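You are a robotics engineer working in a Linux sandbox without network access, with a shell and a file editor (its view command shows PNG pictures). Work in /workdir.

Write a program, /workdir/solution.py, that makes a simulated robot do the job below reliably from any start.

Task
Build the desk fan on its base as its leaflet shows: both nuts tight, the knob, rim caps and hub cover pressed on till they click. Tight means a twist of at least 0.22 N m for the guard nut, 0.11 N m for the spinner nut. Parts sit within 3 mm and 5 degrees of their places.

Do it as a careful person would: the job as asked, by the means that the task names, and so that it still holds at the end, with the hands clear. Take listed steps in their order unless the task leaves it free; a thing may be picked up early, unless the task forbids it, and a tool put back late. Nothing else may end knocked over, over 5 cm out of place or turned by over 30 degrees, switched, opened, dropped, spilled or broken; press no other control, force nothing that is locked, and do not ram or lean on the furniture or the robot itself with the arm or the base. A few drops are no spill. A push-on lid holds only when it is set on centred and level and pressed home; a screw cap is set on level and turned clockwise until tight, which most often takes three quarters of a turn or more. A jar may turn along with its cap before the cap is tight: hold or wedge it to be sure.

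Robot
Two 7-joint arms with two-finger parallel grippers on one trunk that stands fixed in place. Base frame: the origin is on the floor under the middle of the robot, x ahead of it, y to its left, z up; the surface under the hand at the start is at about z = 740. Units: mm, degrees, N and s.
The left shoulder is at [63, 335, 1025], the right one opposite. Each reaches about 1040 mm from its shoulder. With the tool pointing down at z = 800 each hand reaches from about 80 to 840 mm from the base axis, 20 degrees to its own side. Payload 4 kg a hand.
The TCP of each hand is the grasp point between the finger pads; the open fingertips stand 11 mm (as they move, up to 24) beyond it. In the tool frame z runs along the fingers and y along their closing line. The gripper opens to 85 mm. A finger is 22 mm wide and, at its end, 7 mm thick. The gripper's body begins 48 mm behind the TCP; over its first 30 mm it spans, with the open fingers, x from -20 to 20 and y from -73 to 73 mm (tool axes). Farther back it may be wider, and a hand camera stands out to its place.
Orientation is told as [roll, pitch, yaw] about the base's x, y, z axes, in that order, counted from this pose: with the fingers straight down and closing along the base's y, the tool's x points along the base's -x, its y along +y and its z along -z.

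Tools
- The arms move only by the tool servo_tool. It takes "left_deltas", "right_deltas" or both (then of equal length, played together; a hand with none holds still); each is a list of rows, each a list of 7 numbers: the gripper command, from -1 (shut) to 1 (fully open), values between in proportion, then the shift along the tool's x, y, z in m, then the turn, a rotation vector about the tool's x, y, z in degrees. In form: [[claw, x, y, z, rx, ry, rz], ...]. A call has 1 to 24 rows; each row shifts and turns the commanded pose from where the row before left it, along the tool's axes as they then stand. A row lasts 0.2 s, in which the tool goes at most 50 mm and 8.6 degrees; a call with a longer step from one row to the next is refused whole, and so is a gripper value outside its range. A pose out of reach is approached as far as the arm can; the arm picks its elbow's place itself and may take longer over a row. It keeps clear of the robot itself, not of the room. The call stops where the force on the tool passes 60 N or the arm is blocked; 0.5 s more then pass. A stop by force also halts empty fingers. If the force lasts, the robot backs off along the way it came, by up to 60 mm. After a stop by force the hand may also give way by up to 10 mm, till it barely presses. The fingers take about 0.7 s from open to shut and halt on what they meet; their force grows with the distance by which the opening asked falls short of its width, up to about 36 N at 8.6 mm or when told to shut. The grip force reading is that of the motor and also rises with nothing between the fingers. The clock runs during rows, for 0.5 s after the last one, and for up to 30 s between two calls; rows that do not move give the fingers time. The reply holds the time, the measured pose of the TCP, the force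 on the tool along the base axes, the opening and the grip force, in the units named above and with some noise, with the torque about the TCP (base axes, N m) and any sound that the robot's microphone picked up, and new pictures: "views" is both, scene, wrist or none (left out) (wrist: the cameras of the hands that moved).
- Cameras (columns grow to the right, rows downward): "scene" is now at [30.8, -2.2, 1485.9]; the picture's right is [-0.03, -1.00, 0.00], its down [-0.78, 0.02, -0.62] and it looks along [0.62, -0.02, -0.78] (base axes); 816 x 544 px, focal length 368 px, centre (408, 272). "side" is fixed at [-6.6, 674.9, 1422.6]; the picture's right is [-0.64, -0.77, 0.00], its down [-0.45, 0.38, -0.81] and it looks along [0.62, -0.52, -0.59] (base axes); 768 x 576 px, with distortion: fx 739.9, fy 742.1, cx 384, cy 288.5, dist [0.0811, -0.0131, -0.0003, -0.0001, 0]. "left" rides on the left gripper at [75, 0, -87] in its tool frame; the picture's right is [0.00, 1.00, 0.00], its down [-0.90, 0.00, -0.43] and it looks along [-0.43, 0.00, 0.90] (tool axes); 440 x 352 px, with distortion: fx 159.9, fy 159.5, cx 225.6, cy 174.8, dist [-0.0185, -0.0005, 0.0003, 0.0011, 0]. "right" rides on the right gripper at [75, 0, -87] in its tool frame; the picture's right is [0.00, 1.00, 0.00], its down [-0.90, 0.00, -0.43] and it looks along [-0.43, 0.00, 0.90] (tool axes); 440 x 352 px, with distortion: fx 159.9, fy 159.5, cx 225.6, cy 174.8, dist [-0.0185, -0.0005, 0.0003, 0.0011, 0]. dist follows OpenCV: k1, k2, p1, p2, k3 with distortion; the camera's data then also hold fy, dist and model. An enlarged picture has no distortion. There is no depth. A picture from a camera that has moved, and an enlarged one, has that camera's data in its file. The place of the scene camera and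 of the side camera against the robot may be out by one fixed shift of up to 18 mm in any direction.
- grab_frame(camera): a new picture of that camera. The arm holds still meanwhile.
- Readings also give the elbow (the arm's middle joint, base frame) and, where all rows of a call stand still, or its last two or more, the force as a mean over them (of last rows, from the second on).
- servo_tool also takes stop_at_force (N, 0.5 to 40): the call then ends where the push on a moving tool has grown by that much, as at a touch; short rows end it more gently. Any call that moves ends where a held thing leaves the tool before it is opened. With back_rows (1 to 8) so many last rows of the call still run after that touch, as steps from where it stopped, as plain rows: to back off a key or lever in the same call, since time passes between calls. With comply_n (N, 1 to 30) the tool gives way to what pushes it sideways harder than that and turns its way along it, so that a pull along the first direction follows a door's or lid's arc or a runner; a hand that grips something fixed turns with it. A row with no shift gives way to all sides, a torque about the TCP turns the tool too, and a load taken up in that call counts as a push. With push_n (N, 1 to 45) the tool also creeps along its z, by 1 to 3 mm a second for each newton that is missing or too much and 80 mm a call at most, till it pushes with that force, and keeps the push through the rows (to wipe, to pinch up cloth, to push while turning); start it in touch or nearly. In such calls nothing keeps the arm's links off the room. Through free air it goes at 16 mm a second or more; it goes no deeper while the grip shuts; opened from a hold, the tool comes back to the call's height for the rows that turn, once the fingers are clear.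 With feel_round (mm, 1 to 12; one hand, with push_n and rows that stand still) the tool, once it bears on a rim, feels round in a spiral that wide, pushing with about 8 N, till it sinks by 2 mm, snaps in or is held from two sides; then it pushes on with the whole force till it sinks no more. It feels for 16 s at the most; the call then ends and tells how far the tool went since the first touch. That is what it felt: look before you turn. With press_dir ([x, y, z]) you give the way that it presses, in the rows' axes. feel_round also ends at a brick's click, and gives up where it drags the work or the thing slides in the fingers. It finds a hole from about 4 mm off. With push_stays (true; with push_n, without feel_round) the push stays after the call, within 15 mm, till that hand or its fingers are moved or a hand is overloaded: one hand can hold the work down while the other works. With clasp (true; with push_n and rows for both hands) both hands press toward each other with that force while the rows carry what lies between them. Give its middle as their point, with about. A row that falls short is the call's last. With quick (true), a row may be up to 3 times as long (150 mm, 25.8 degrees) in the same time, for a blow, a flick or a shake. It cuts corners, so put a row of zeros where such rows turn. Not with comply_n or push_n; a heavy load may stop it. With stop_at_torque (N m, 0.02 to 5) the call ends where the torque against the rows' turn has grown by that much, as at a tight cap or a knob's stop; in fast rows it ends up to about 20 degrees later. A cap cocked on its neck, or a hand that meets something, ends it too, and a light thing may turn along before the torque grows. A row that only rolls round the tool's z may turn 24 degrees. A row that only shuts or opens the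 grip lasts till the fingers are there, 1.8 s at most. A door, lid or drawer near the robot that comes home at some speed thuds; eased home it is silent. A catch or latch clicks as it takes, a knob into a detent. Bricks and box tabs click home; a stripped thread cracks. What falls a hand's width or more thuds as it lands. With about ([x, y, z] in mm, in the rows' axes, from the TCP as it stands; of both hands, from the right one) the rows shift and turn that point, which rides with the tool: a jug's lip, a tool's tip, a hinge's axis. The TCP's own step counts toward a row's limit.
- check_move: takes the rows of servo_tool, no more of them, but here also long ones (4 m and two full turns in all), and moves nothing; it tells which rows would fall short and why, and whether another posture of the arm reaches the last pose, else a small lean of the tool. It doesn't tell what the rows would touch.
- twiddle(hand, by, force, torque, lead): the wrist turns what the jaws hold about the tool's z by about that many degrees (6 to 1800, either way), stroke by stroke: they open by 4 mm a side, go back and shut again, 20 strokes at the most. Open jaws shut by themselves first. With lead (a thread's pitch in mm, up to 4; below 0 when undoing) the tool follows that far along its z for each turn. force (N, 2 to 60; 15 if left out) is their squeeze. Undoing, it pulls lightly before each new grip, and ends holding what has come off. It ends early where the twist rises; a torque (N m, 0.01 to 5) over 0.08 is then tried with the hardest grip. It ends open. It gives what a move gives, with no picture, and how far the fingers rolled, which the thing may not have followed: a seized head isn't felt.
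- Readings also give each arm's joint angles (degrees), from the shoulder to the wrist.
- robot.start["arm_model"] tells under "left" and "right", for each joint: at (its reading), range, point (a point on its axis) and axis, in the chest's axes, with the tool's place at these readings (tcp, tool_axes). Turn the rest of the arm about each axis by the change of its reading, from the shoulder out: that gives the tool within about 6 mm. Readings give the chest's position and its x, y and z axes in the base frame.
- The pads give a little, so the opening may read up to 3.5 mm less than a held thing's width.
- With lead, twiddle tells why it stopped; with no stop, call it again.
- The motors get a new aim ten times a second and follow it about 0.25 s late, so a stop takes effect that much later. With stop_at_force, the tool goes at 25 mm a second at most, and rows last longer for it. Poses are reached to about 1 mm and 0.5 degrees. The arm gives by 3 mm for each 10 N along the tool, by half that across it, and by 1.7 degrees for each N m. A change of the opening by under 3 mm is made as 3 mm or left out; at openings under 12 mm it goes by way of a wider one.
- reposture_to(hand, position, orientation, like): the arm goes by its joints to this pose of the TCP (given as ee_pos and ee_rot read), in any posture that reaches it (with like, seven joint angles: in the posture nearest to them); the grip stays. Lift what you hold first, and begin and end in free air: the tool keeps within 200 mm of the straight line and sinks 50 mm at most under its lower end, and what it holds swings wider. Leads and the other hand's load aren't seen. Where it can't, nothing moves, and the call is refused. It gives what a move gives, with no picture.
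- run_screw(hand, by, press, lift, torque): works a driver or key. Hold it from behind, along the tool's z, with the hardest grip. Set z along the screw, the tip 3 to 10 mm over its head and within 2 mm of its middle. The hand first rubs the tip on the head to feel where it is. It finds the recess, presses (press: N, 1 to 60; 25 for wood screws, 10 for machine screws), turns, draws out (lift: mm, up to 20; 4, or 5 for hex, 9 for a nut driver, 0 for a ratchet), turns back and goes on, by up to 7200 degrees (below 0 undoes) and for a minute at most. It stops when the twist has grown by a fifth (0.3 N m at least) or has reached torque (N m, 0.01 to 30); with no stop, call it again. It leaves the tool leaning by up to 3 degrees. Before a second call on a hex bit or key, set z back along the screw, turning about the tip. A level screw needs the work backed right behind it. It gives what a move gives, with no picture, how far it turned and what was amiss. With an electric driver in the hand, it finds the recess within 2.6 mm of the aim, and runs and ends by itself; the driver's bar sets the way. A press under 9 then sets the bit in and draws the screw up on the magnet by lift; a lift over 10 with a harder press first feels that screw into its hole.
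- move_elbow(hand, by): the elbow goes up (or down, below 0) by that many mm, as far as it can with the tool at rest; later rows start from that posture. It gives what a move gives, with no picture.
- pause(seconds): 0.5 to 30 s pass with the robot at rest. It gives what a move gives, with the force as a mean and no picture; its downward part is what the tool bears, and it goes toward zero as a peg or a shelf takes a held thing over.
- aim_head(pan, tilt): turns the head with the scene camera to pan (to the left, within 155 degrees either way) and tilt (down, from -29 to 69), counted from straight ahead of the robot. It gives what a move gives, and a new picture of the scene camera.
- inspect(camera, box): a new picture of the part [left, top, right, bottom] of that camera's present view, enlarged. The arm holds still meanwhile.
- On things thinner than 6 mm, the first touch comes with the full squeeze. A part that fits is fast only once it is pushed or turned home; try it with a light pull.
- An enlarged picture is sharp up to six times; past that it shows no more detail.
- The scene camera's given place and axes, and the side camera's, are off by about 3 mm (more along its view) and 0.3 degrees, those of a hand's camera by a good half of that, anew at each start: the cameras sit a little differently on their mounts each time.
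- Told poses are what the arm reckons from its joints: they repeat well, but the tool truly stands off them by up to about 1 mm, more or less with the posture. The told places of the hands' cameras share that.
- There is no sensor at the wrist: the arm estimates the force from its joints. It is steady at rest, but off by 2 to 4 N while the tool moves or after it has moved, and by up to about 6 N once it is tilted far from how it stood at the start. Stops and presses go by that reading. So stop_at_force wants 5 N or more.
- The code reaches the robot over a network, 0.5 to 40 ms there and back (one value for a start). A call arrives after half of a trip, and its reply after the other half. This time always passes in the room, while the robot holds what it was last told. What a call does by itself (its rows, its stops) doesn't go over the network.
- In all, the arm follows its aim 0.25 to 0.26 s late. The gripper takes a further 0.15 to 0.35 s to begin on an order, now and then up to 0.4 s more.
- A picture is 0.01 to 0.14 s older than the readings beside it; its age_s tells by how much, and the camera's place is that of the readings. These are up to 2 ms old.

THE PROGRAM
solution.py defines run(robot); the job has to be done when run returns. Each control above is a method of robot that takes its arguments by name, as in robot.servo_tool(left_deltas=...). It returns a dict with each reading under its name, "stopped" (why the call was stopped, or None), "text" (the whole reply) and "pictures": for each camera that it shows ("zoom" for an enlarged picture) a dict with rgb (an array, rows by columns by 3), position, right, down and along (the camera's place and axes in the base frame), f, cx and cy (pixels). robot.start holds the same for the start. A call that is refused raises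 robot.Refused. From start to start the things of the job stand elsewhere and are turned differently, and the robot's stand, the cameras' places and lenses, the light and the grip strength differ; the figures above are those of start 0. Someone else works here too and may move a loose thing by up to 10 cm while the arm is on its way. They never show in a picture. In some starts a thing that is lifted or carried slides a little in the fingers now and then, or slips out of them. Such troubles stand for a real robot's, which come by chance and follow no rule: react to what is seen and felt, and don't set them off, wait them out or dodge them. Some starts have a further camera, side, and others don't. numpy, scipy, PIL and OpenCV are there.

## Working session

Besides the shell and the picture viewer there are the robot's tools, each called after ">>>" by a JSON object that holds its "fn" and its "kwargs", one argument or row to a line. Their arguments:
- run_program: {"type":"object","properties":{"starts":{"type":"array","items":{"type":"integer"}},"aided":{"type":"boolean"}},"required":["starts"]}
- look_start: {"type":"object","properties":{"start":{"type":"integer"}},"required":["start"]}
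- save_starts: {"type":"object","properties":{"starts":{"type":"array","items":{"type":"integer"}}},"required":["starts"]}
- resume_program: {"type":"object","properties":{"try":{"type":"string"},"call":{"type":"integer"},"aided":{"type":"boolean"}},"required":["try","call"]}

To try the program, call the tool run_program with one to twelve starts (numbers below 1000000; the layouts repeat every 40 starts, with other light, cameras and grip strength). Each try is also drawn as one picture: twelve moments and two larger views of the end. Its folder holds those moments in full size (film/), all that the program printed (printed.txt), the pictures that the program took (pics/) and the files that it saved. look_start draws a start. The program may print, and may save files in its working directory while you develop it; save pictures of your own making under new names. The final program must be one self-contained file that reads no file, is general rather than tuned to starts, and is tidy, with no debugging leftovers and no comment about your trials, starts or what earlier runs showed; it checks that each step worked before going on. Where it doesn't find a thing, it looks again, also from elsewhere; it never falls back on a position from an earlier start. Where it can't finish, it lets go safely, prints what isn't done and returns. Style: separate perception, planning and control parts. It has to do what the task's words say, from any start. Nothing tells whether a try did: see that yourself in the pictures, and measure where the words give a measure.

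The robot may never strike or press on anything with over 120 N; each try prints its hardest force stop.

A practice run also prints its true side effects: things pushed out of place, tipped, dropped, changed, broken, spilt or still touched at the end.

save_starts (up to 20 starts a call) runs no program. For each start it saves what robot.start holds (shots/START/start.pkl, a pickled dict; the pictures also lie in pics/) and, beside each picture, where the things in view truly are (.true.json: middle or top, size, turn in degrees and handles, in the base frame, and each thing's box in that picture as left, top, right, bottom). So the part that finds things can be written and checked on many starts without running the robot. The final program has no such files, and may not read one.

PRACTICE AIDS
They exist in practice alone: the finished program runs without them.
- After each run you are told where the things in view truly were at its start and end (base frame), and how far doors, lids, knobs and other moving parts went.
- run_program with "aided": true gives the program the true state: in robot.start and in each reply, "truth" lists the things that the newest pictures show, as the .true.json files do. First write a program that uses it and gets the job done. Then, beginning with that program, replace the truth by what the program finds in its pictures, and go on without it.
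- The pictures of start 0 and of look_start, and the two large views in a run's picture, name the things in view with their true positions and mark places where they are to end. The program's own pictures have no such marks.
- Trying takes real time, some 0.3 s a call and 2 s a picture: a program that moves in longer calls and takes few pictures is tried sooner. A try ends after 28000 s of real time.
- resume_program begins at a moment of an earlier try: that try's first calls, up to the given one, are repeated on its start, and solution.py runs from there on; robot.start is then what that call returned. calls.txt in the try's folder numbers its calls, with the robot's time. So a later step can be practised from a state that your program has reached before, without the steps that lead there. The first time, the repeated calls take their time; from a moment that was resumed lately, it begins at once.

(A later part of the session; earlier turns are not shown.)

```bash
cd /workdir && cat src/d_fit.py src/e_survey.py
```

```text
# ============================================================================
# Perception, fine: fitting a part's outline to the edges in pictures
# ============================================================================

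BLUENESS = np.array([0, 0, 1, 1, -1, 0, 0])      # sign of blue minus red, by tone


def camera_pose(picture):
    u, _, vt = np.linalg.svd(np.stack([picture[k] for k in ("right", "down", "along")], 1))
    return Pose(picture["position"], u @ vt)


class View:
    """An undistorted picture, its camera, and the robot's own parts that stand in it."""

    def __init__(self, picture, mount, gains, screens=()):
        self.picture, self.screens = picture, list(screens)
        self.told = camera_pose(picture)
        self.pose = self.told @ mount
        self.f = picture["f"]
        self.centre = np.array([picture["cx"], picture["cy"]]) - 0.5
        self.rgb = cv2.GaussianBlur(picture["rgb"].astype(np.float32), (0, 0), 0.8)
        self.rgb *= np.float32(gains)
        self.size = np.array(self.rgb.shape[1::-1])
        self.cues = np.dstack([self.rgb.mean(2), self.rgb[..., 2] - self.rgb[..., 0]])

    def project(self, points):
        local = (points - self.pose.p) @ self.pose.R
        return local[..., :2] / np.maximum(local[..., 2:], 1.0) * self.f + self.centre

    def rays(self, pixels):
        flat = (pixels - self.centre) / self.f
        return unit(np.c_[flat, np.ones(len(flat))] @ self.pose.R.T)

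    def shows(self, pixels, margin=0):
        return ((pixels >= margin) & (pixels < self.size - 1 - margin)).all(-1)

    def mm_per_pixel(self, point):
        return max((point - self.pose.p) @ self.pose.R[:, 2], 30.0) / self.f

    def sample(self, image, pixels):
        pixels = pixels.astype(np.float32)
        return cv2.remap(image, pixels[..., 0], pixels[..., 1], cv2.INTER_LINEAR,
                         borderMode=cv2.BORDER_REPLICATE)


class Model:
    """Parts that move as one, as (part, place in the model). Other parts may hide some of it:
    those near it, and those that may be on it and would move with it."""

    def __init__(self, members, near=(), maybe=()):
        self.members, self.near, self.maybe = list(members), list(near), list(maybe)

    @staticmethod
    def of(part, near=()):
        return Model([(part, Pose())], near)


def _visible_edges(view, solids, pose, screens, spacing):
    """Outline points that stand out in a view, their normals in it, and the sign of each step."""
    scale = view.mm_per_pixel(pose.p)
    eye = pose.inverse()(view.pose.p)
    points, outward = [], []
    for solid in solids:
        if solid.sharp:
            for p, along, out, rounding in solid.outline(eye, scale * spacing):
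                across = unit(np.cross(along, p - eye))
                across *= np.where((across * out).sum(1) < 0, -1, 1)[:, None]
                points.append(p + rounding * across)
                outward.append(across)
    points, outward = np.concatenate(points), np.concatenate(outward)
    pixels = view.project(pose(points))
    inside = view.shows(pixels, 3)
    points, outward, pixels = points[inside], outward[inside], pixels[inside]
    normals = unit(view.project(pose(points + 0.1 * outward)) - pixels)

    sides = np.r_[pixels - 1.5 * normals, pixels + max(1.5, 0.7 / scale) * normals]
    depths, tones = first_hit(view.pose.p, view.rays(sides), [(solids, pose)] + screens)
    inner_depth, outer_depth = depths.reshape(2, -1) - np.linalg.norm(points - eye, axis=1)
    inner, outer = tones.reshape(2, -1)
    seen = (np.abs(inner_depth) < 8) & (outer_depth > -2) & (inner != HAND) & (outer != HAND)
    stands_out = (outer_depth > 4) & ((inner != NAVY) | (outer != NAVY))
    keep = seen & ((inner != outer) | stands_out)
    return points[keep], normals[keep], np.sign(BLUENESS[outer] - BLUENESS[inner])[keep]


class Outline:
    """The edge points of a model that a view should show."""

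    def __init__(self, view, model, pose, spacing=4.0):
        placed = [(part, pose @ local) for part, local in model.members + model.maybe] + model.near
        pieces = []
        for index, (part, local) in enumerate(model.members):
            screens = [(other.cover, at) for k, (other, at) in enumerate(placed) if k != index]
            points, normals, sign = _visible_edges(
                view, part.solids, pose @ local, screens + view.screens, spacing)
            pieces.append((local(points), normals, sign))
        self.view = view
        self.points, self.normals, self.sign = map(np.concatenate, zip(*pieces))

    def steps(self, spots, width):
        """The steps in brightness and in blueness across each edge at these pixels."""
        across = width * self.normals[:, None]
        outer = self.view.sample(self.view.cues, spots + across)
        inner = self.view.sample(self.view.cues, spots - across)
        sign = self.sign[:, None]
        change = outer - inner
        step = np.where(sign != 0, sign * change[..., 1], 0.8 * np.abs(change[..., 0]))
        return step, (outer[..., 0] + inner[..., 0]) / 2 + 20

    def find(self, pose, reach):
        """Offsets to the nearest strong edges along the normals, and their strengths."""
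        offsets = np.arange(-reach, reach + 0.01, 0.5)
        pixels = self.view.project(pose(self.points))
        step, level = self.steps(pixels[:, None] + offsets[:, None] * self.normals[:, None], 1.2)
        contrast = step / level.mean(1, keepdims=True)
        best = (contrast * (1 - 0.4 * (offsets / reach) ** 2)).argmax(1)
        best = np.clip(best, 1, len(offsets) - 2)
        a, b, c = (contrast[np.arange(len(best)), best + k] for k in (-1, 0, 1))
        found = (b > 0.045) & (b >= a - 0.02) & (b >= c - 0.02)
        fraction = np.clip(0.5 * (a - c) / np.minimum(a - 2 * b + c, -1e-6), -1, 1)
        return offsets[best] + 0.5 * fraction, np.where(found, np.minimum(b / 0.2, 1), 0)

    def slopes(self, pose):
        """How each edge moves along its normal, in pixels, as its point moves in the room."""
        view = self.view
        local = (pose(self.points) - view.pose.p) @ view.pose.R
        flat = local[:, :2] / local[:, 2:]
        slope = np.c_[self.normals, -(self.normals * flat).sum(1)] * view.f / local[:, 2:]
        return slope @ view.pose.R.T

    def evidence(self, pose, reach):
        """Offsets and weights of the edges; a view counts as about 30 free points."""
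        offsets, strength = self.find(pose, reach)
        weights = strength / (1 + (offsets / (0.4 * reach)) ** 2) ** 2
        return offsets, weights * min(1.0, 30 / max(weights.sum(), 1e-6)) / 0.5 ** 2


def slide_to_fit(view, model, pose, reach, turns=(0.0,)):
    """The best of many level shifts of up to reach, and of the given turns, of a pose."""
    scale = view.mm_per_pixel(pose.p)
    pitch = max(min(2.5 * scale, 2.0), reach / 12)
    steps = pitch * np.arange(-12, 13)
    shifts = np.array([(x, y, 0) for x in steps for y in steps if np.hypot(x, y) <= reach + pitch])
    best_score, best = -1.0, pose
    for angle in turns:
        turned = Pose(pose.p, pose.R @ turn(UP * angle))
        outline = Outline(view, model, turned, spacing=8)
        if len(outline.points) >= 8:
            spots = view.project(turned(outline.points)[:, None] + shifts)
            step, level = outline.steps(spots, max(2.0, 0.7 * pitch / scale))
            scores = np.clip(step / level / 0.4, -0.5, 1).mean(0)
            if scores.max() > best_score:
                best_score, best = scores.max(), turned.shifted(shifts[scores.argmax()])
    return best


def fit_pose(views, model, pose, spread, slack=2.0):
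    """Refines a pose; also gives the share of the outline that is found within slack pixels.

    spread: how far the pose may be off in x, y, z and about these axes.
    """
    start, stiffness = pose, 1 / np.square(spread)
    for index, reach in enumerate(slack * np.array([3.5, 2.5, 2, 1.5, 1.25, 1.25])):
        if index % 2 == 0:
            outlines = [Outline(view, model, pose) for view in views]
            outlines = [outline for outline in outlines if len(outline.points) >= 8]
        if not outlines:
            return start, 0.0
        moved = np.r_[pose.p - start.p, rotvec_of(pose.R @ start.R.T)]
        matrix, vector = np.diag(stiffness), -stiffness * moved
        for outline in outlines:
            offsets, weights = outline.evidence(pose, reach)
            slope = outline.slopes(pose)
            rows = np.c_[slope, np.radians(np.cross(outline.points @ pose.R.T, slope))]
            matrix += rows.T @ (rows * weights[:, None])
            vector += rows.T @ (weights * offsets)
        pose = pose.nudged(np.linalg.solve(matrix, vector))
    offsets, strength = np.concatenate([o.find(pose, 2 * slack) for o in outlines], axis=1)
    return pose, float(((np.abs(offsets) < slack) & (strength > 0)).mean())


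def fit_mount(views, model, pose, reaches=(9, 7, 5, 4, 3, 2.5, 2.5)):
    """How a hand's camera truly sits, from views of one upright thing from several sides."""
    stiffness = 1 / np.square([50, 50, 0.1, 0.02, 0.02, 10, 1.5, 1.5, 2.0, 0.15, 0.15, 0.15])
    start, mount = pose, np.zeros(6)
    for reach in reaches:
        moved = np.r_[pose.p - start.p, rotvec_of(pose.R @ start.R.T), mount]
        matrix, vector = np.diag(stiffness), -stiffness * moved
        for view in views:
            view.pose = view.told @ Pose().nudged(mount)
            outline = Outline(view, model, pose)
            if not len(outline.points):
                continue
            offsets, weights = outline.evidence(pose, reach)
            slope, points = outline.slopes(pose), pose(outline.points)
            rows = np.c_[slope, np.radians(np.cross(points - pose.p, slope)), -slope @ view.told.R,
                         -np.radians(np.cross(points - view.pose.p, slope)) @ view.told.R]
            matrix += 0.1 * rows.T @ (rows * weights[:, None])
            vector += 0.1 * rows.T @ (weights * offsets)
        step = np.linalg.solve(matrix, vector)
        pose, mount = pose.nudged(step[:6]), mount + step[6:]
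    return Pose().nudged(mount), pose


# ============================================================================
# Perception, coarse: a plan of the table, and spotting parts on it by their tones
# ============================================================================

FLOOR_Z, TABLE_Z, TRAY_Z, RIM_Z, CLUTTER_Z = 0.0, 740.0, 744.0, 751.0, 1010.0
TABLE_TINT = np.array([1.02, 1.0, 0.905])
CELL = 2.0
PLAN = np.dstack(np.meshgrid(np.arange(160, 1060, CELL), np.arange(-700, 700, CELL), indexing="ij"))


def plan_points(z):
    return np.dstack([PLAN, np.broadcast_to(z, PLAN.shape[:2])])


def plan_cells(points):
    cells = np.round((np.asarray(points)[..., :2] - PLAN[0, 0]) / CELL).astype(int)
    cells = np.clip(cells, 0, np.array(PLAN.shape[:2]) - 1)
    return cells[..., 0], cells[..., 1]


def grown(mask, by):
    """A mask of the plan, wider by so many mm all round; narrower if below 0."""
    if by < 0:
        return ~grown(~mask, -by)
    return cv2.distanceTransform(np.uint8(~mask), cv2.DIST_L2, 5) * CELL <= by


def spanned(mask):
    """A mask of the plan with all that lies between its cells."""
    filled = np.uint8(mask)
    if mask.any():
        cv2.fillConvexPoly(filled, cv2.convexHull(cv2.findNonZero(filled)), 1)
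    return filled > 0


def ramp(values, zero, one):
    return np.clip((values - zero) / (one - zero), 0, 1)


def colour_gains(view, points):
    """Gains that take a camera's colour cast out, from points that are mostly bare table."""
    pixels = view.project(points)
    pixels = np.round(pixels[view.shows(pixels)]).astype(int)
    if len(pixels) < 100:
        return np.ones(3)
    colours = view.picture["rgb"][pixels[:, 1], pixels[:, 0]].astype(float)
    order = np.argsort(colours.sum(1))
    table = np.median(colours[order[len(order) // 2:len(order) * 4 // 5]], axis=0) + 1
    return TABLE_TINT * table.mean() / table


def level_cut(view, z):
    """The picture laid out on the level z: log brightness, blueness, greenness, and what shows."""
    pixels = view.project(plan_points(z))
    red, green, blue = np.moveaxis(np.log(view.sample(view.rgb, pixels) + 6), 2, 0)
    return (red + green + blue) / 3, blue - red, green - (red + blue) / 2, view.shows(pixels)


def bare_top(light, blue, shown):
    """The largest even, table-coloured stretch."""
    smooth = cv2.GaussianBlur(light, (0, 0), 0.8)
    even = cv2.morphologyEx(smooth, cv2.MORPH_GRADIENT, np.ones((3, 3), np.uint8)) < 0.07
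    tinted = np.abs(cv2.GaussianBlur(blue, (0, 0), 2) + 0.12) < 0.09
    labels, count = ndimage.label(grown(even & tinted & shown, -4))
    if not count:
        return shown
    return grown(labels == np.bincount(labels[labels > 0]).argmax(), 6)


def daylight(light, bare):
    """The brightness that the bare table has, or would have, in each cell."""
    weight = np.float32(bare) + 1e-4
    small = [cv2.GaussianBlur(cv2.resize(m, None, fx=0.1, fy=0.1, interpolation=cv2.INTER_AREA),
                              (0, 0), 4) for m in (light * weight, weight)]
    return cv2.resize(small[0] / small[1], light.shape[::-1])


def _oblong(light, centre, size, angle):
    """The cells of a dark oblong, with its rough sides drawn in onto clear edges."""
    best_score, best = -np.inf, None
    rulers = [np.arange(-side / 2 - 10, side / 2 + 10) for side in size]
    for yaw in angle + np.arange(-4, 4.1, 0.5):
        axes = np.array([heading(yaw)[:2], heading(yaw + 90)[:2]])
        spots = (centre + np.dstack(np.meshgrid(*rulers, indexing="ij")) @ axes - PLAN[0, 0]) / CELL
        patch = cv2.remap(light, np.float32(spots[..., 1]), np.float32(spots[..., 0]),
                          cv2.INTER_LINEAR, borderMode=cv2.BORDER_REPLICATE)
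        score, low, high = 0.0, [], []
        for ruler, lines in zip(rulers, (patch, patch.T)):
            rise = np.clip(lines[4:] - lines[:-4], -0.3, 0.3)[:, 30:-30].mean(1)
            rise *= 1 - 0.02 * np.clip(np.abs(ruler[2:-2]) - ruler[-40], 0, None)
            low.append(ruler[2:52][rise[:50].argmin()])
            high.append(ruler[-52:-2][rise[-50:].argmax()])
            score += rise[-50:].max() - rise[:50].min()
        if score > best_score:
            best_score, best = score, (axes, low, high)
    axes, low, high = best
    local = (PLAN - centre) @ axes.T
    return ((local >= low) & (local <= high)).all(2)


class Table:
    """A plan of the table from an overview: bare top, trays, and the area where parts may lie.

    Between that area and the robot there is free air; on its other sides anything may stand.
    """

    def __init__(self, view):
        light, blue, _, shown = level_cut(view, TABLE_Z)
        self.bare = bare_top(light, blue, shown)
        self.floor = np.full(light.shape, TABLE_Z)
        trays = self._trays(view, daylight(light, self.bare))
        self.floor[grown(trays, 1)] = RIM_Z
        self.floor[grown(trays, -5)] = TRAY_Z
        self.trays = trays
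        closed = grown(grown(np.pad(self.bare | spanned(trays), 50), 90), -88)[50:-50, 50:-50]
        self.area = ndimage.binary_fill_holes(closed)
        self.floor[~self.area] = CLUTTER_Z
        in_front = (np.cumsum(self.area, axis=0) == 0) & self.area.any(0)
        self.floor[in_front & (np.abs(PLAN[..., 1]) < 480)] = FLOOR_Z

    @staticmethod
    def _trays(view, daylight_level):
        """Dark grey oblongs, taken where both their foot and their rim are dark in the picture."""
        (foot, blue, _, shown), rim = level_cut(view, TABLE_Z), level_cut(view, RIM_Z)[0]
        light = np.maximum(foot, rim) - daylight_level
        dark = shown & (light < -0.25) & (blue > -0.06) & (blue < 0.3)
        labels, count = ndimage.label(grown(grown(dark, -8), 8))
        trays = np.zeros(dark.shape, bool)
        for label in range(1, count + 1):
            spots = np.float32(PLAN[labels == label])
            if len(spots) * CELL ** 2 > 15000:
                centre, size, angle = cv2.minAreaRect(spots)
                if 200 < min(size) and max(size) < 450:
                    trays |= _oblong(light, np.array(centre), size, angle)
        return trays

    def covers(self, other):
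        """Whether this plan misses nothing of another, so that it can take its place."""
        return (self.trays.sum() > 0.93 * other.trays.sum()
                and self.area.sum() > 0.93 * other.area.sum())

    def height(self, points):
        return self.floor[plan_cells(points)]

    def ground(self, point):
        """The height at which a thing stands here."""
        return TRAY_Z if self.trays[plan_cells(point)] else TABLE_Z

    def on_edge(self, part, point):
        """Whether a part here may lie across a tray's rim."""
        under = self.trays[plan_cells(point + [heading(a) * (part.radius - 8) * 0.9
                                               for a in range(0, 360, 20)])]
        return bool(under.any() and not under.all())


class Spotter:
    """Spots parts in one view of the table, by rings of their tones.

    With a relief (the heights of known things, by cell) it spots them on top of those things.
    """

    def __init__(self, view, table, relief=None):
        self.view, self.table, self.cuts = view, table, {}
        self.relief = np.zeros(PLAN.shape[:2]) if relief is None else relief
        light, blue, _, shown = level_cut(view, TABLE_Z)
        self.daylight = daylight(light, bare_top(light, blue, shown & table.area))

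    def tone(self, tone, z):
        """How surely the picture shows this tone at the height z over each cell."""
        if z not in self.cuts:
            self.cuts[z] = level_cut(self.view, np.maximum(self.relief, TRAY_Z) + z)
        light, blue, green, shown = self.cuts[z]
        light = light - self.daylight
        if tone == ORANGE:
            return shown * ramp(blue, -0.35, -0.65)
        if tone == WHITE:
            return shown * ramp(light, -0.05, 0.15) * ramp(np.abs(blue), 0.4, 0.25) \
                * np.maximum(ramp(blue, -0.11, -0.07), ramp(light, 0.12, 0.25))
        cold = shown * ramp(blue, 0.15, 0.4)
        if tone == NAVY:
            return cold * ramp(green, 0.04, -0.03)
        return cold * ramp(green, -0.01, 0.05) * ramp(light, -0.75, -0.5)

    def scores(self, part):
        score = np.float32(self.table.area & (PLAN[..., 0] < 900))
        for tone, z, inner, outer, worst, best in part.marks:
            steps = CELL * np.arange(-(outer // CELL), outer // CELL + 1)
            distance = np.hypot(*np.meshgrid(steps, steps))
            ring = np.float32((distance >= inner) & (distance <= outer))
            share = cv2.filter2D(np.float32(self.tone(tone, z)), -1, ring / ring.sum())
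            score = score * ramp(share, worst, best) * (1 + 0.1 * np.sign(best - worst) * share)
        return score

    def _is_new(self, part, point, known):
        """Whether no known thing hides a part at a point, or is what shows there in its tone."""
        eye, top = self.view.pose.p, point + UP * part.marks[0][1]
        sights = unit(np.r_[[top], top + _ring(1, 1)[0] * min(0.6 * part.radius, 12)] - eye)
        depths, _ = first_hit(eye, sights, [(p.cover, at) for p, at in known] + self.view.screens)
        _, tones = first_hit(eye, sights, [(p.solids, at) for p, at in known])
        clear_for = np.linalg.norm(top - eye) if point[2] > RIM_Z else np.inf
        mistaken = tones[0] == part.tone or (tones == part.tone).mean() > 0.3
        return depths[0] >= clear_for and not mistaken

    def spot(self, part, known, count, ruled_out=()):
        """Up to count places where the part seems to stand, best first, beside the known things."""
        score, found = self.scores(part), []
        for point in ruled_out:
            score[np.linalg.norm(PLAN - point[:2], axis=2) < 14] = 0
        for _ in range(count + 12):
            cell = np.unravel_index(score.argmax(), score.shape)
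            if score[cell] < 0.3 or len(found) == count:
                break
            point = np.r_[PLAN[cell], max(self.table.ground(PLAN[cell]), self.relief[cell])]
            if self._is_new(part, point, known):
                found.append(Pose(point))
            score[np.linalg.norm(PLAN - PLAN[cell], axis=2) < min(1.8 * part.radius, 60)] = 0
        return found
```

```bash
cd /workdir && cat src/f_measure.py src/g_plan.py
```

```text
# ============================================================================
# Perception, measuring: where a part stands, how it is held, how it is seated
# ============================================================================

LEVEL = (4, 4, 0.05, 0.02, 0.02, 4)
SLIDING = (4, 4, 0.05, 0.02, 0.02, 0.02)
SINKING = (0.05, 0.05, 4, 0.02, 0.02, 0.02)
UPRIGHT = (4, 4, 4, 0.02, 0.02, 0.02)
FREE = (4, 4, 4, 5, 5, 4)
ENOUGH = 0.48                                    # of an outline, to take a part as found
SURELY = 0.6                                     # of it, to take a part as fitted
CLEARLY = 0.08                                   # more of it, to prefer a less likely pose
SOCKET_DARK = 0.2


def turns_of(part, within):
    """The turns to try for a part whose yaw is known within so many degrees."""
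    within = min(within, part.period / 2)
    return np.linspace(-within, within, 2 * int(np.ceil(within / 4)) + 1)


def locate(view, model, pose, reach, turns=(0.0,), spread=LEVEL):
    """A level model within reach of a pose, and the share of its outline that is found."""
    pose = slide_to_fit(view, model, pose, reach, turns)
    if reach > 12:
        pose = slide_to_fit(view, model, pose, reach / 5, (-2, 0, 2) if len(turns) > 1 else turns)
    return fit_pose([view], model, pose, spread)


def locate_base(view, pose):
    """The bare base, turned any way, near a spot."""
    model = Model.of(BASE)
    pose = slide_to_fit(view, model, pose, 8, range(0, 360, 5))
    return max((locate(view, model, Pose.level(pose.p, pose.yaw + turned), 8, turns_of(BASE, 8))
                for turned in (0, 180)), key=lambda fit: fit[1])


def locate_turned(view, model, pose):
    """A model that may have turned any way about its own upright axis."""
    def score(yaw):
        turned = Pose.level(pose.p, yaw)
        outline = Outline(view, model, turned, spacing=8)
        if not len(outline.points):
            return 0.0
        offsets, strength = outline.find(turned, 5)
        return (strength * (np.abs(offsets) < 4)).mean()

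    yaw = max(pose.yaw + np.arange(0, 360, 3), key=score)
    unturned, support = fit_pose([view], model, pose, LEVEL)
    return max((unturned, support + CLEARLY),
               *(locate(view, model, Pose.level(pose.p, yaw + quarter), 3, (-2, -1, 0, 1, 2))
                 for quarter in range(0, 360, 90)), key=lambda fit: fit[1])


def socket_darkness(view, plug, end):
    """How much darker a plug's end face is inside its socket's edge than outside, as a log."""
    ring = _ring(1, 0.2)[0]
    inner, outer = (view.sample(view.cues, view.project(end(ring * radius))[None])[0, :, 0]
                    for radius in (plug.socket - 1.5, plug.socket + 2))
    return float(np.log((outer + 6) / (inner + 6)).mean())


def locate_leaning(view, model, pose, radius):
    """A small round part near a level pose that leans on something with one side."""
    fits = []
    for angle, direction in itertools.product((12, 24), range(0, 360, 45)):
        foot = pose.p + UP * radius * np.sin(np.radians(angle))
        start = slide_to_fit(view, model, Pose(foot, turn(heading(direction) * angle)), 10)
        fits.append(fit_pose([view], model, start, (4, 4, 1, 5, 5, 0.02)))
    return max(fits, key=lambda fit: fit[1])


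def locate_loose(view, part, pose, near):
    """A part near a pose on its ground: the part in the stance that it has, its pose, its support.

    A lying plug keeps the way round that it had, unless one of its ends is in plain sight.
    """
    plug = part.upright
    model = Model.of(plug, near)
    standing, support = locate(view, model, pose, 18, turns_of(plug, 45))
    lying, lying_support = pose, 0.0
    if plug.socket:
        lying, lying_support = locate(view, Model.of(plug.lying, near), pose, 18, range(-90, 90, 6))
    if max(support, lying_support) < SURELY and plug.radius < 30 and pose.tilt < 1:
        leaning, leaning_support = locate_leaning(view, model, standing, plug.radius)
        if leaning_support > SURELY + CLEARLY:
            standing, support = leaning, leaning_support
    if lying_support < support + CLEARLY:
        top = standing @ Pose(UP * plug.height)
        inverted = plug.socket and socket_darkness(view, plug, top) > SOCKET_DARK
        return plug.inverted if inverted else plug, standing, support
    for way in (lying, lying @ Pose(R=turn(UP * 180))):
        end = way @ Pose((plug.height / 2, 0, plug.radius), turn([0, 90, 0]))
        if unit(view.pose.p - end.p) @ end.R[:, 2] > 0.25:
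            is_open = any(socket_darkness(view, plug, end @ Pose(UP * out)) > SOCKET_DARK
                          for out in (-1.25, -0.5, 0.25))
            return plug.lying, way @ Pose(R=turn(UP * (0 if is_open else 180))), lying_support
    return plug.lying, lying, lying_support


def locate_held(view, part, pose, near):
    """A part in the fingers. It counts as slid along them only where that shows clearly."""
    model = Model.of(part, near)
    firm, support = locate(view, model, pose, 8, turns_of(part, 8))
    slid, slid_support = fit_pose([view], model, firm, FREE if part.period else UPRIGHT)
    moved = np.abs(part.bounds(slid, 0) - part.bounds(firm, 0))[:, 2].max()
    gain = slid_support - support - (CLEARLY if part.period else 0)
    if moved > 2.1 and moved * (1 + 8 * gain) > 2.4:
        return slid, slid_support
    return firm, support


def locate_seated(view, part, low, high, near):
    """A part on its seat, between two poses."""
    model = Model.of(part, near)
    if part.period:
        pose, _ = locate(view, model, low, 5, turns_of(part, 6))
        return fit_pose([view], model, pose, FREE)
    starts = [low.shifted(UP * dz) for dz in np.arange(0, high.p[2] - low.p[2] + 1.5, 1.5)]
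    pose, _ = max((fit_pose([view], model, start, SINKING) for start in starts),
                  key=lambda fit: fit[1])
    return max((fit_pose([view], model, pose, SLIDING, slack) for slack in (2.0, 3.5)),
               key=lambda fit: fit[1])


# ============================================================================
# Planning: the leaflet's steps, what stands where, and how the hands take things
# ============================================================================

REST_Z, TRAVEL_Z, HOVER_Z = 1090.0, 985.0, 840.0
FINGER_ROOM = 11.0
FLATTEST_LEAN = 70.0
CRAMPED = 300.0                                  # the wrist keeps this far from the shoulder
CROWDED = 20.0                                   # the cost of a hand that touches something


class Step:
    """One part onto its host. Heights are those of the part's foot over the table: where it
    meets the fan, where it has surely entered, where it comes to rest, and where it is once
    pressed or screwed home."""

    def __init__(self, part, host, mouth, sunk, rest, home=None, at=(0, 0, 0), torque=None):
        self.part, self.host, self.at, self.torque = part, host, np.array(at, float), torque
        self.mouth, self.sunk, self.rest, self.home = mouth, sunk, rest, home or rest
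        self.clicks = home is not None and torque is None


LEAFLET = [
    Step(KNOB, BASE, 40, 35, 29, home=28.3, at=SPINDLE),
    Step(REAR_GUARD, BASE, 157, 102, 100.2),
    Step(GUARD_NUT, BASE, 157, 113.5, 110, home=104.2, torque=0.45),
    Step(PROPELLER, BASE, 157, 131, 121),
    Step(SPINNER, BASE, 157, 154.9, 153, home=147, torque=0.22),
    Step(DOME, REAR_GUARD, 163, 146, 136.2),
    *[Step(RIM_CAP, REAR_GUARD, 152, 147.5, 143, home=142.2, at=heading(a) * PEG_CIRCLE)
      for a in PEG_ANGLES],
    Step(HUB_COVER, DOME, 183, 177, 171.3, home=170.3),
]


class Thing:
    """A part and where it is."""

    def __init__(self, part, pose):
        self.part, self.pose = part, pose


class World:
    """The table, the loose things on it, and the fan with the parts that it has so far."""

    def __init__(self):
        self.table, self.fan = None, None
        self.built, self.loose = [(BASE, Pose())], []
        self.mirages = []                        # where a closer look did not find a part
        self.misses = []                         # the grips that did not get their part

    def fan_parts(self):
        return [(part, self.fan @ local) for part, local in self.built]

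    def plate(self, margin):
        """Points on the table round the base's plate."""
        corners = [np.r_[corner, 0] + heading(a) * (30 + margin)
                   for corner in PLATE_CORNERS for a in range(0, 360, 30)]
        sides = [(x, side * (61.5 + margin), 0) for x in (0, 31, 62) for side in (1, -1)]
        return self.fan(corners + sides)

    def fan_bounds(self, margin):
        """Points round the fan, to frame a picture."""
        return np.concatenate([self.plate(margin), self.fan([[0, 0, BASE.height + margin]]),
                               *(part.bounds(pose, margin) for part, pose in self.fan_parts()[1:])])

    def parts(self, but=None):
        return self.fan_parts() + [(t.part, t.pose) for t in self.loose if t is not but]

    def loose_ones(self, part):
        return [thing for thing in self.loose if thing.part.upright is part]

    def stands_level(self, thing):
        part, pose = thing.part, thing.pose
        return not (part.fallen or pose.tilt > 3 or pose.p[2] > RIM_Z
                    or self.table.on_edge(part, pose.p))

    def is_wedged(self, thing):
        """A plug that stands level across a tray's rim is caught on it."""
        part, pose = thing.part, thing.pose
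        return bool(part.socket) and pose.tilt < 3 and self.table.on_edge(part, pose.p)

    def seat(self, step, height):
        """The pose of a step's part, at this height over the table."""
        host = self.fan @ next(local for part, local in self.built if part is step.host)
        return Pose.level(np.r_[host(step.at)[:2], TABLE_Z + height], host.yaw + bearing(step.at))

    def heights(self, points, parts):
        """The top of whatever stands on the table at these points."""
        heights = self.table.height(points)
        for part, pose in parts:
            near = np.linalg.norm(points[:, :2] - pose.p[:2], axis=1) < part.radius + 5
            if near.any():
                eye = pose.p + 1e5 * UP
                rays = unit(points[near] - eye)
                tops = eye[2] + first_hit(eye, rays, [(part.cover, pose)])[0] * rays[:, 2]
                heights[near] = np.maximum(heights[near], tops)
        return heights

    def relief(self):
        """The heights of the known parts by cell of the plan, without their thin pieces."""
        points = plan_points(TABLE_Z)
        heights = self.heights(points.reshape(-1, 3), self.parts()).reshape(points.shape[:2])
        heights = ndimage.grey_opening(heights, 5)
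        return np.where((RIM_Z < heights) & (heights < CLUTTER_Z), heights, 0)


def hand_hull(width, margin):
    """Points under each piece of a hand that opens round something so wide, in the tool frame."""
    tip, half = fingertip(width), width / 2
    back = half + FINGER_ROOM / 2
    sheets = [(-38, 38, -38, 38, -75), (58, 102, -20, 20, -75), (30, 78, -47, 47, -138),
              (-46, 46, -46, 46, -170), (-50, 50, -50, 50, -240), (-60, 60, -60, 60, -310),
              (-20, 20, -back - 42, back + 42, tip - 52)]
    for reach, thick, z in ((11, 7, tip), (14, 15, tip - 18), (15, 27, tip - 34)):
        sheets += [(-reach, reach, half + margin, back + thick, z),
                   (-reach, reach, -back - thick, -half - margin, z)]
    return np.array([[(x, y, z + (0.5 if z == tip else margin))
                      for x in np.linspace(x0 - margin, x1 + margin, 7)
                      for y in np.linspace(y0 - margin, y1 + margin, 7)]
                     for x0, x1, y0, y1, z in sheets])


def crowding(world, parts, tools, width):
    """For each tool pose, a cost that grows as the hand comes near other things."""
    costs = np.zeros(len(tools))
    for margin, weight in ((0, CROWDED), (3, 4), (9, 1)):
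        hull = hand_hull(width, margin)
        points = np.array([tool(hull) for tool in tools])
        hits = (world.heights(points.reshape(-1, 3), parts).reshape(points.shape[:3])
                > points[..., 2])
        costs += weight * (hits.any(2) + 2 * hits.mean(2)).sum(1)
    return costs


class Reach:
    """Where an arm can put its tool, from the robot's model of it."""

    def __init__(self, model, chest):
        joints = np.array(model["point"])
        self.shoulder = chest + joints[1]
        self.length = np.linalg.norm(joints[[3, 5]] - joints[[1, 3]], axis=1).sum() - 19
        self.hand = np.linalg.norm(model["tcp"] - joints[5])

    def outward(self, point):
        return unit((point - self.shoulder) * [1, 1, 0])

    def distance(self, point):
        return float(np.linalg.norm((point - self.shoulder)[:2]))

    def shortfall(self, tool):
        """How much nearer to the shoulder the wrist would have to be."""
        wrist = tool([0, 0, -self.hand])
        level = np.sqrt(max(self.length ** 2 - (wrist - self.shoulder)[2] ** 2, 0))
        return max(self.distance(wrist) - level, 0.0)

    def awkwardness(self, tool):
        """How far the wrist is out of reach, or too near to the shoulder."""
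        nearness = np.linalg.norm(tool([0, 0, -self.hand]) - self.shoulder)
        return self.shortfall(tool) + max(CRAMPED - nearness, 0)

    def drawn_in(self, tool):
        return tool.shifted(-self.outward(tool.p) * self.shortfall(tool))

    def over(self, point, z, roll=0.0, yaw=None):
        """Fingers down over a point, at a yaw or this far from the middle of the wrist's range."""
        yaw = bearing(self.outward(point)) + 180 + roll if yaw is None else yaw
        return self.drawn_in(tool_pose([*point[:2], z], yaw))

    def above(self, tool, z):
        """The pose at another height. A hand that lies almost level points down there."""
        if tool.tilt < 190 - FLATTEST_LEAN:
            return self.over(tool.p, z, yaw=yaw_and_tilt(tool)[0])
        return self.drawn_in(Pose([*tool.p[:2], z], tool.R))

    def elbow_up(self, point):
        """Roughly the first six joints' angles with the elbow on top and the tool over a point."""
        return [-bearing(self.outward(point)), 15.0, 0.0, 90.0, 0.0, 75.0]

    def leant(self, tool, pivot):
        """The pose, with the wrist leant toward the shoulder about a pivot till it is in reach.

        Where that serves, it leans about the closing line, which then stays level.
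        """
        axis, closing = np.cross(self.outward(tool.p), UP), tool.R[:, 1]
        if abs(closing @ axis) > 0.6:
            axis = closing * np.sign(closing @ axis)
        for angle in np.arange(0, 30.1, 1.0):
            swing = turn(axis * angle)
            leant = Pose(pivot + swing @ (tool.p - pivot) + UP * 0.2 * angle, swing @ tool.R)
            if not self.shortfall(leant):
                break
        return leant

    def strain(self, tool):
        """A cost for a pose out of reach, or near the end of the last joint's range."""
        roll = abs(wrap(bearing(tool.R[:, 0]) - bearing(self.outward(tool.p))))
        return 5 * self.awkwardness(tool) + roll / 120 + max(roll - 135, 0) ** 2 / 40


def _best_grip(world, reach, thing, offset, leans):
    """Of the grips with this offset and these leans, the best and its cost.

    Fingers may come to rest on a tray's rim. They stay above one that they would close on.
    """
    part, pose = thing.part, thing.pose
    holds = part.holds or [Pose.level((0, 0, 0), yaw) for yaw in range(0, 360, 10)]
    gaps = [(0, side * (part.width / 2 + out), fingertip(part.width))
            for side in (1, -1) for out in (0, 2, 4, 6)]
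    onto_rim = UP * np.clip(RIM_Z + 1.5 - pose.p[2] - part.tips, 0, part.spare)
    tools, raised, costs = [], [], []
    for hold, lean in itertools.product(holds, leans):
        slope = np.sin(np.radians(lean))
        between = pose(hold.p + UP * (part.tips + 11 * abs(slope) - offset * slope))
        tool = tool_pose(between, pose.yaw + hold.yaw, lean)
        tool = reach.leant(tool @ Pose((offset, 0, -fingertip(part.width))), between)
        astride = (world.table.height(tool(gaps)) > tool(gaps)[:, 2]).any()
        askew = abs(tool.R[:, 1] @ pose.R[:, 2]) * max(part.width, 30)
        sag = 3 * abs(tool.R[:, 0] @ pose.R[:, 0]) * (part is BASE)
        wrong_end = abs(hold.yaw) / 30 * (part is part.upright.lying)
        missed = sum(np.linalg.norm(tool.p - miss.p) < 40 and tool.R[:, 0] @ miss.R[:, 0] > 0.95
                     for miss in world.misses)
        raised.append(tool.shifted(onto_rim))
        tools.append(raised[-1] if astride else tool)
        costs.append(reach.strain(tool) + 3 * askew + 40 * (1 + tool.R[2, 2]) + sag + wrong_end
                     + 10 * astride + 8 * missed)
    others = [(other, at) for other, at in world.parts(but=thing)
              if other is not BASE or part is not BASE]
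    costs += (0.25 * crowding(world, others, tools, part.width)
              + 0.75 * crowding(world, others, raised, part.width))
    return tools[costs.argmin()], costs.min()


def plan_grip(world, reach, thing, offset=0.0):
    """The tool pose that takes a thing best; its middle lies offset from the pads' middle.

    A fallen plug is taken so that the hand can lean far over with it. The hand also leans
    to get at a plug that stands close to something tall.
    """
    part = thing.part
    lean = -15 if part is part.upright.inverted else 0
    grips = [_best_grip(world, reach, thing, 5.5 if part.fallen else offset, [lean])]
    if part.upright.socket and grips[0][1] > 2 * CROWDED:
        grips.append(_best_grip(world, reach, thing, 0.0, [-35, -20, 20, 35]))
    return min(grips, key=lambda grip: grip[1])[0]


def expected_grasp(tool, thing):
    """A thing's pose in the tool's frame, once the pads have centred and squared it."""
    part, grasp = thing.part, tool.inverse() @ thing.pose
    axis = unit(grasp.R[:, 2] * [1, 0, 1])
    along = grasp.R[:, 0] if part.period else np.array([-1.0, 0.0, 0.0])
    across = unit(np.cross(axis, along))
    foot = grasp.p if part.holds else grasp.p * [1, 0, 1]
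    return Pose(foot, np.stack([np.cross(across, axis), across, axis], 1))


def plan_placing(world, reach, part, grasp, seat, lift=25.0):
    """The turn of a seat at which a held part goes onto it best, and the cost of that."""
    seats = [seat @ Pose.level((0, 0, 0), yaw) for yaw in np.arange(0, 360, part.period or 15)]
    tools = [turned @ grasp.inverse() for turned in seats]
    costs = crowding(world, world.parts(), tools, part.width)
    costs += [reach.strain(tool.shifted(UP * lift)) + reach.distance(tool.p) / 200
              for tool in tools]
    return seat.inverse() @ seats[costs.argmin()], costs.min()


def plan_offset(world, reach, step):
    """A rim cap is held at that edge of the pads which will face the fan."""
    if step.part is not RIM_CAP:
        return 0.0
    height = step.part.tips + fingertip(step.part.width)
    seat = world.seat(step, step.rest)
    return min((4.5, -4.5), key=lambda offset: plan_placing(
        world, reach, step.part, Pose((-offset, 0, height), FINGERS_DOWN), seat)[1])


def plan_lookout(reach, part, grasp, tool, coming_from):
    """A pose high over the seat from which the held part leaves the fan in sight."""
    high = Pose([*tool.p[:2], TRAVEL_Z], tool.R)
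    if part.radius < 30:
        return reach.drawn_in(high)
    sides = (np.sign(grasp.p[1]),) if part.holds else (1, -1)
    aside = [high @ Pose((-30, side * (part.radius + 30), 0)) for side in sides]
    return reach.drawn_in(min(aside, key=lambda pose: np.linalg.norm(pose.p - coming_from)
                              + 10 * reach.awkwardness(pose)))


def plan_press_way(world, reach, step):
    """Down, leant against the arm's own give and toward the shaft, so the fan does not rock."""
    seat = world.seat(step, 0).p
    inward = (world.fan.p - seat) / PEG_CIRCLE * (step.part is RIM_CAP)
    return -UP - 0.1 * reach.outward(seat) + 0.1 * inward


def clear_spots(world, reach, part, near, distances):
    """Places with flat room for a part and a hand, at such distances from the shoulder.

    Those nearest to a point come first.
    """
    ring = np.array([heading(a) * share for a in range(0, 360, 20) for share in (0.4, 0.7, 1)])
    spots = np.array([(x, y, TABLE_Z) for x in range(280, 760, 20) for y in range(-560, 561, 20)])
    around = (spots[:, None] + ring * (part.radius + 35)).reshape(-1, 3)
    heights = world.heights(around, world.parts()).reshape(len(spots), -1)
    away = np.array([reach.distance(spot) for spot in spots])
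    costs = (100 * np.ptp(heights, axis=1) + 100 * np.abs(heights[:, 0] - TABLE_Z - 2)
             + 10 * np.abs(away - np.clip(away, *distances))
             + 10 * np.clip(210 - np.linalg.norm(spots - world.fan.p, axis=1), 0, None)
             + np.linalg.norm((spots - near)[:, :2], axis=1))
    return [np.r_[spot[:2], world.table.ground(spot)] for spot in spots[np.argsort(costs)[:60]]]


def plan_righting(world, reach, part, grasp, near):
    """A tool pose that sets a fallen plug down a quarter turn nearer to upright, and the thing
    that it is then. None where the grasp or the room does not allow that."""
    plug = part.upright
    stance, top = (plug, -grasp.R[:, 0]) if part is plug.lying else (plug.lying, -grasp.R[:, 2])
    lean = np.degrees(np.arctan2(top[0], -top[2])) % 360 - 90 * stance.fallen
    if lean > FLATTEST_LEAN + 26:
        return None
    from_middle = Pose(-grasp(UP * part.height / 2))
    spots = [Pose.level(spot, bearing(reach.outward(spot)) + 180)
             for spot in clear_spots(world, reach, part, near, (540, 680))]
    tools = [tool_pose(spot(UP * stance.height / 2), spot.yaw, min(lean, FLATTEST_LEAN))
             @ from_middle for spot in spots]
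    costs = crowding(world, world.parts(), [tool.shifted(UP * 6) for tool in tools], part.width)
    best = np.argmin(costs + np.arange(len(costs)) / 10)
    return (tools[best], Thing(stance, spots[best])) if costs[best] < 2 * CROWDED else None


def plan_setting_down(world, reach, part, grasp, near):
    """A tool pose that sets a held part down in the clear, and the thing that it is then."""
    righting = part.fallen and plan_righting(world, reach, part, grasp, near)
    if righting:
        return righting
    spot = Pose(clear_spots(world, reach, part, near, (320, 640))[0])
    if part is part.upright.lying:
        across = bearing(reach.outward(spot.p)) + 90
        spot = Pose.level(spot.p, across)
    else:
        spot = spot @ plan_placing(world, reach, part, grasp, spot)[0]
    return spot @ grasp.inverse(), Thing(part, spot)


def plan_base_shift(world, reaches):
    """A shift over free table that brings the base well within the reach of both hands."""
    snug, roomy, wide = (world.plate(margin) for margin in (3, 8, 25))
    loose = [(thing.part, thing.pose) for thing in world.loose]
    shifts = [np.array([x, y, 0.0]) for x in range(0, -330, -10) for y in range(-100, 101, 10)]

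    def cost(shift):
        shaft = world.fan.p + shift
        way = np.concatenate([snug + share * shift for share in np.linspace(0.1, 1, 10)])
        on_the_way = world.heights(way, loose)
        return (30 * ((on_the_way > TABLE_Z) & (on_the_way < CLUTTER_Z)).sum()
                + 200 * (world.heights(roomy + shift, loose) != TABLE_Z).sum()
                + 20 * (~world.table.area[plan_cells(wide + shift)]).sum()
                + sum(2 * max(reach.distance(shaft) - 580, 0) for reach in reaches)
                + sum(2 * max(190 - np.linalg.norm((pose.p - shaft)[:2]), 0) for _, pose in loose)
                + 0.1 * np.linalg.norm(shift) + 10 * shift.any())

    return min(shifts, key=cost)


def _best_rest(world, reach, rests, work):
    """The tool pose whose shut fingertips bear best on a spot, clear of the other hand.

    rests: the choices as (spot, yaw, lean, roll, cost). work: the other hand works over this point.
    """
    tools = [tool_pose(spot, yaw, lean) @ Pose((0, 0, -fingertip(0)), turn(UP * roll))
             for spot, yaw, lean, roll, _ in rests]
    costs = crowding(world, world.parts(), [tool.shifted(UP * 14) for tool in tools], 0)
    hull = hand_hull(0, 0).reshape(-1, 3)
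    for index, tool in enumerate(tools):
        off = tool(hull) - work
        swept = (np.linalg.norm(off[:, :2], axis=1) < 125) & (off[:, 2] > 0)
        costs[index] += 5 * reach.awkwardness(tool) + swept.sum() + rests[index][-1]
    return tools[costs.argmin()]


def plan_steadying(world, reach):
    """A leant pose that bears on the base's plate, under the guard."""
    side = np.sign(world.fan.inverse()(reach.shoulder)[1])
    spot = world.fan([100, side * 41, 28.2])
    rests = [(spot, world.fan.yaw + side * (90 - swing), lean, roll,
              abs(roll) / 60 + abs(swing - 15) / 30)
             for swing in range(-15, 46, 15) for lean in (40, 50) for roll in (0, 60, -60, 90, -90)]
    return _best_rest(world, reach, rests, world.fan.p + UP * 160)


def plan_tray_hold(world, reach, thing, grip):
    """A leant pose that bears on a tray's floor, close to a thing that the other hand grips."""
    floor, middle = grown(world.table.trays, -14), np.r_[thing.pose.p[:2], TRAY_Z]
    spots = {way: middle + heading(way) * 70 for way in range(0, 360, 10)}
    rests = [(spot, way + swing, 42, roll, abs(swing) / 15 + 1000 * (not floor[plan_cells(spot)]))
             for way, spot in spots.items() for swing in (-30, 0, 30) for roll in (0, 90, -90)]
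    return _best_rest(world, reach, rests, grip([35, 0, -40]))
```

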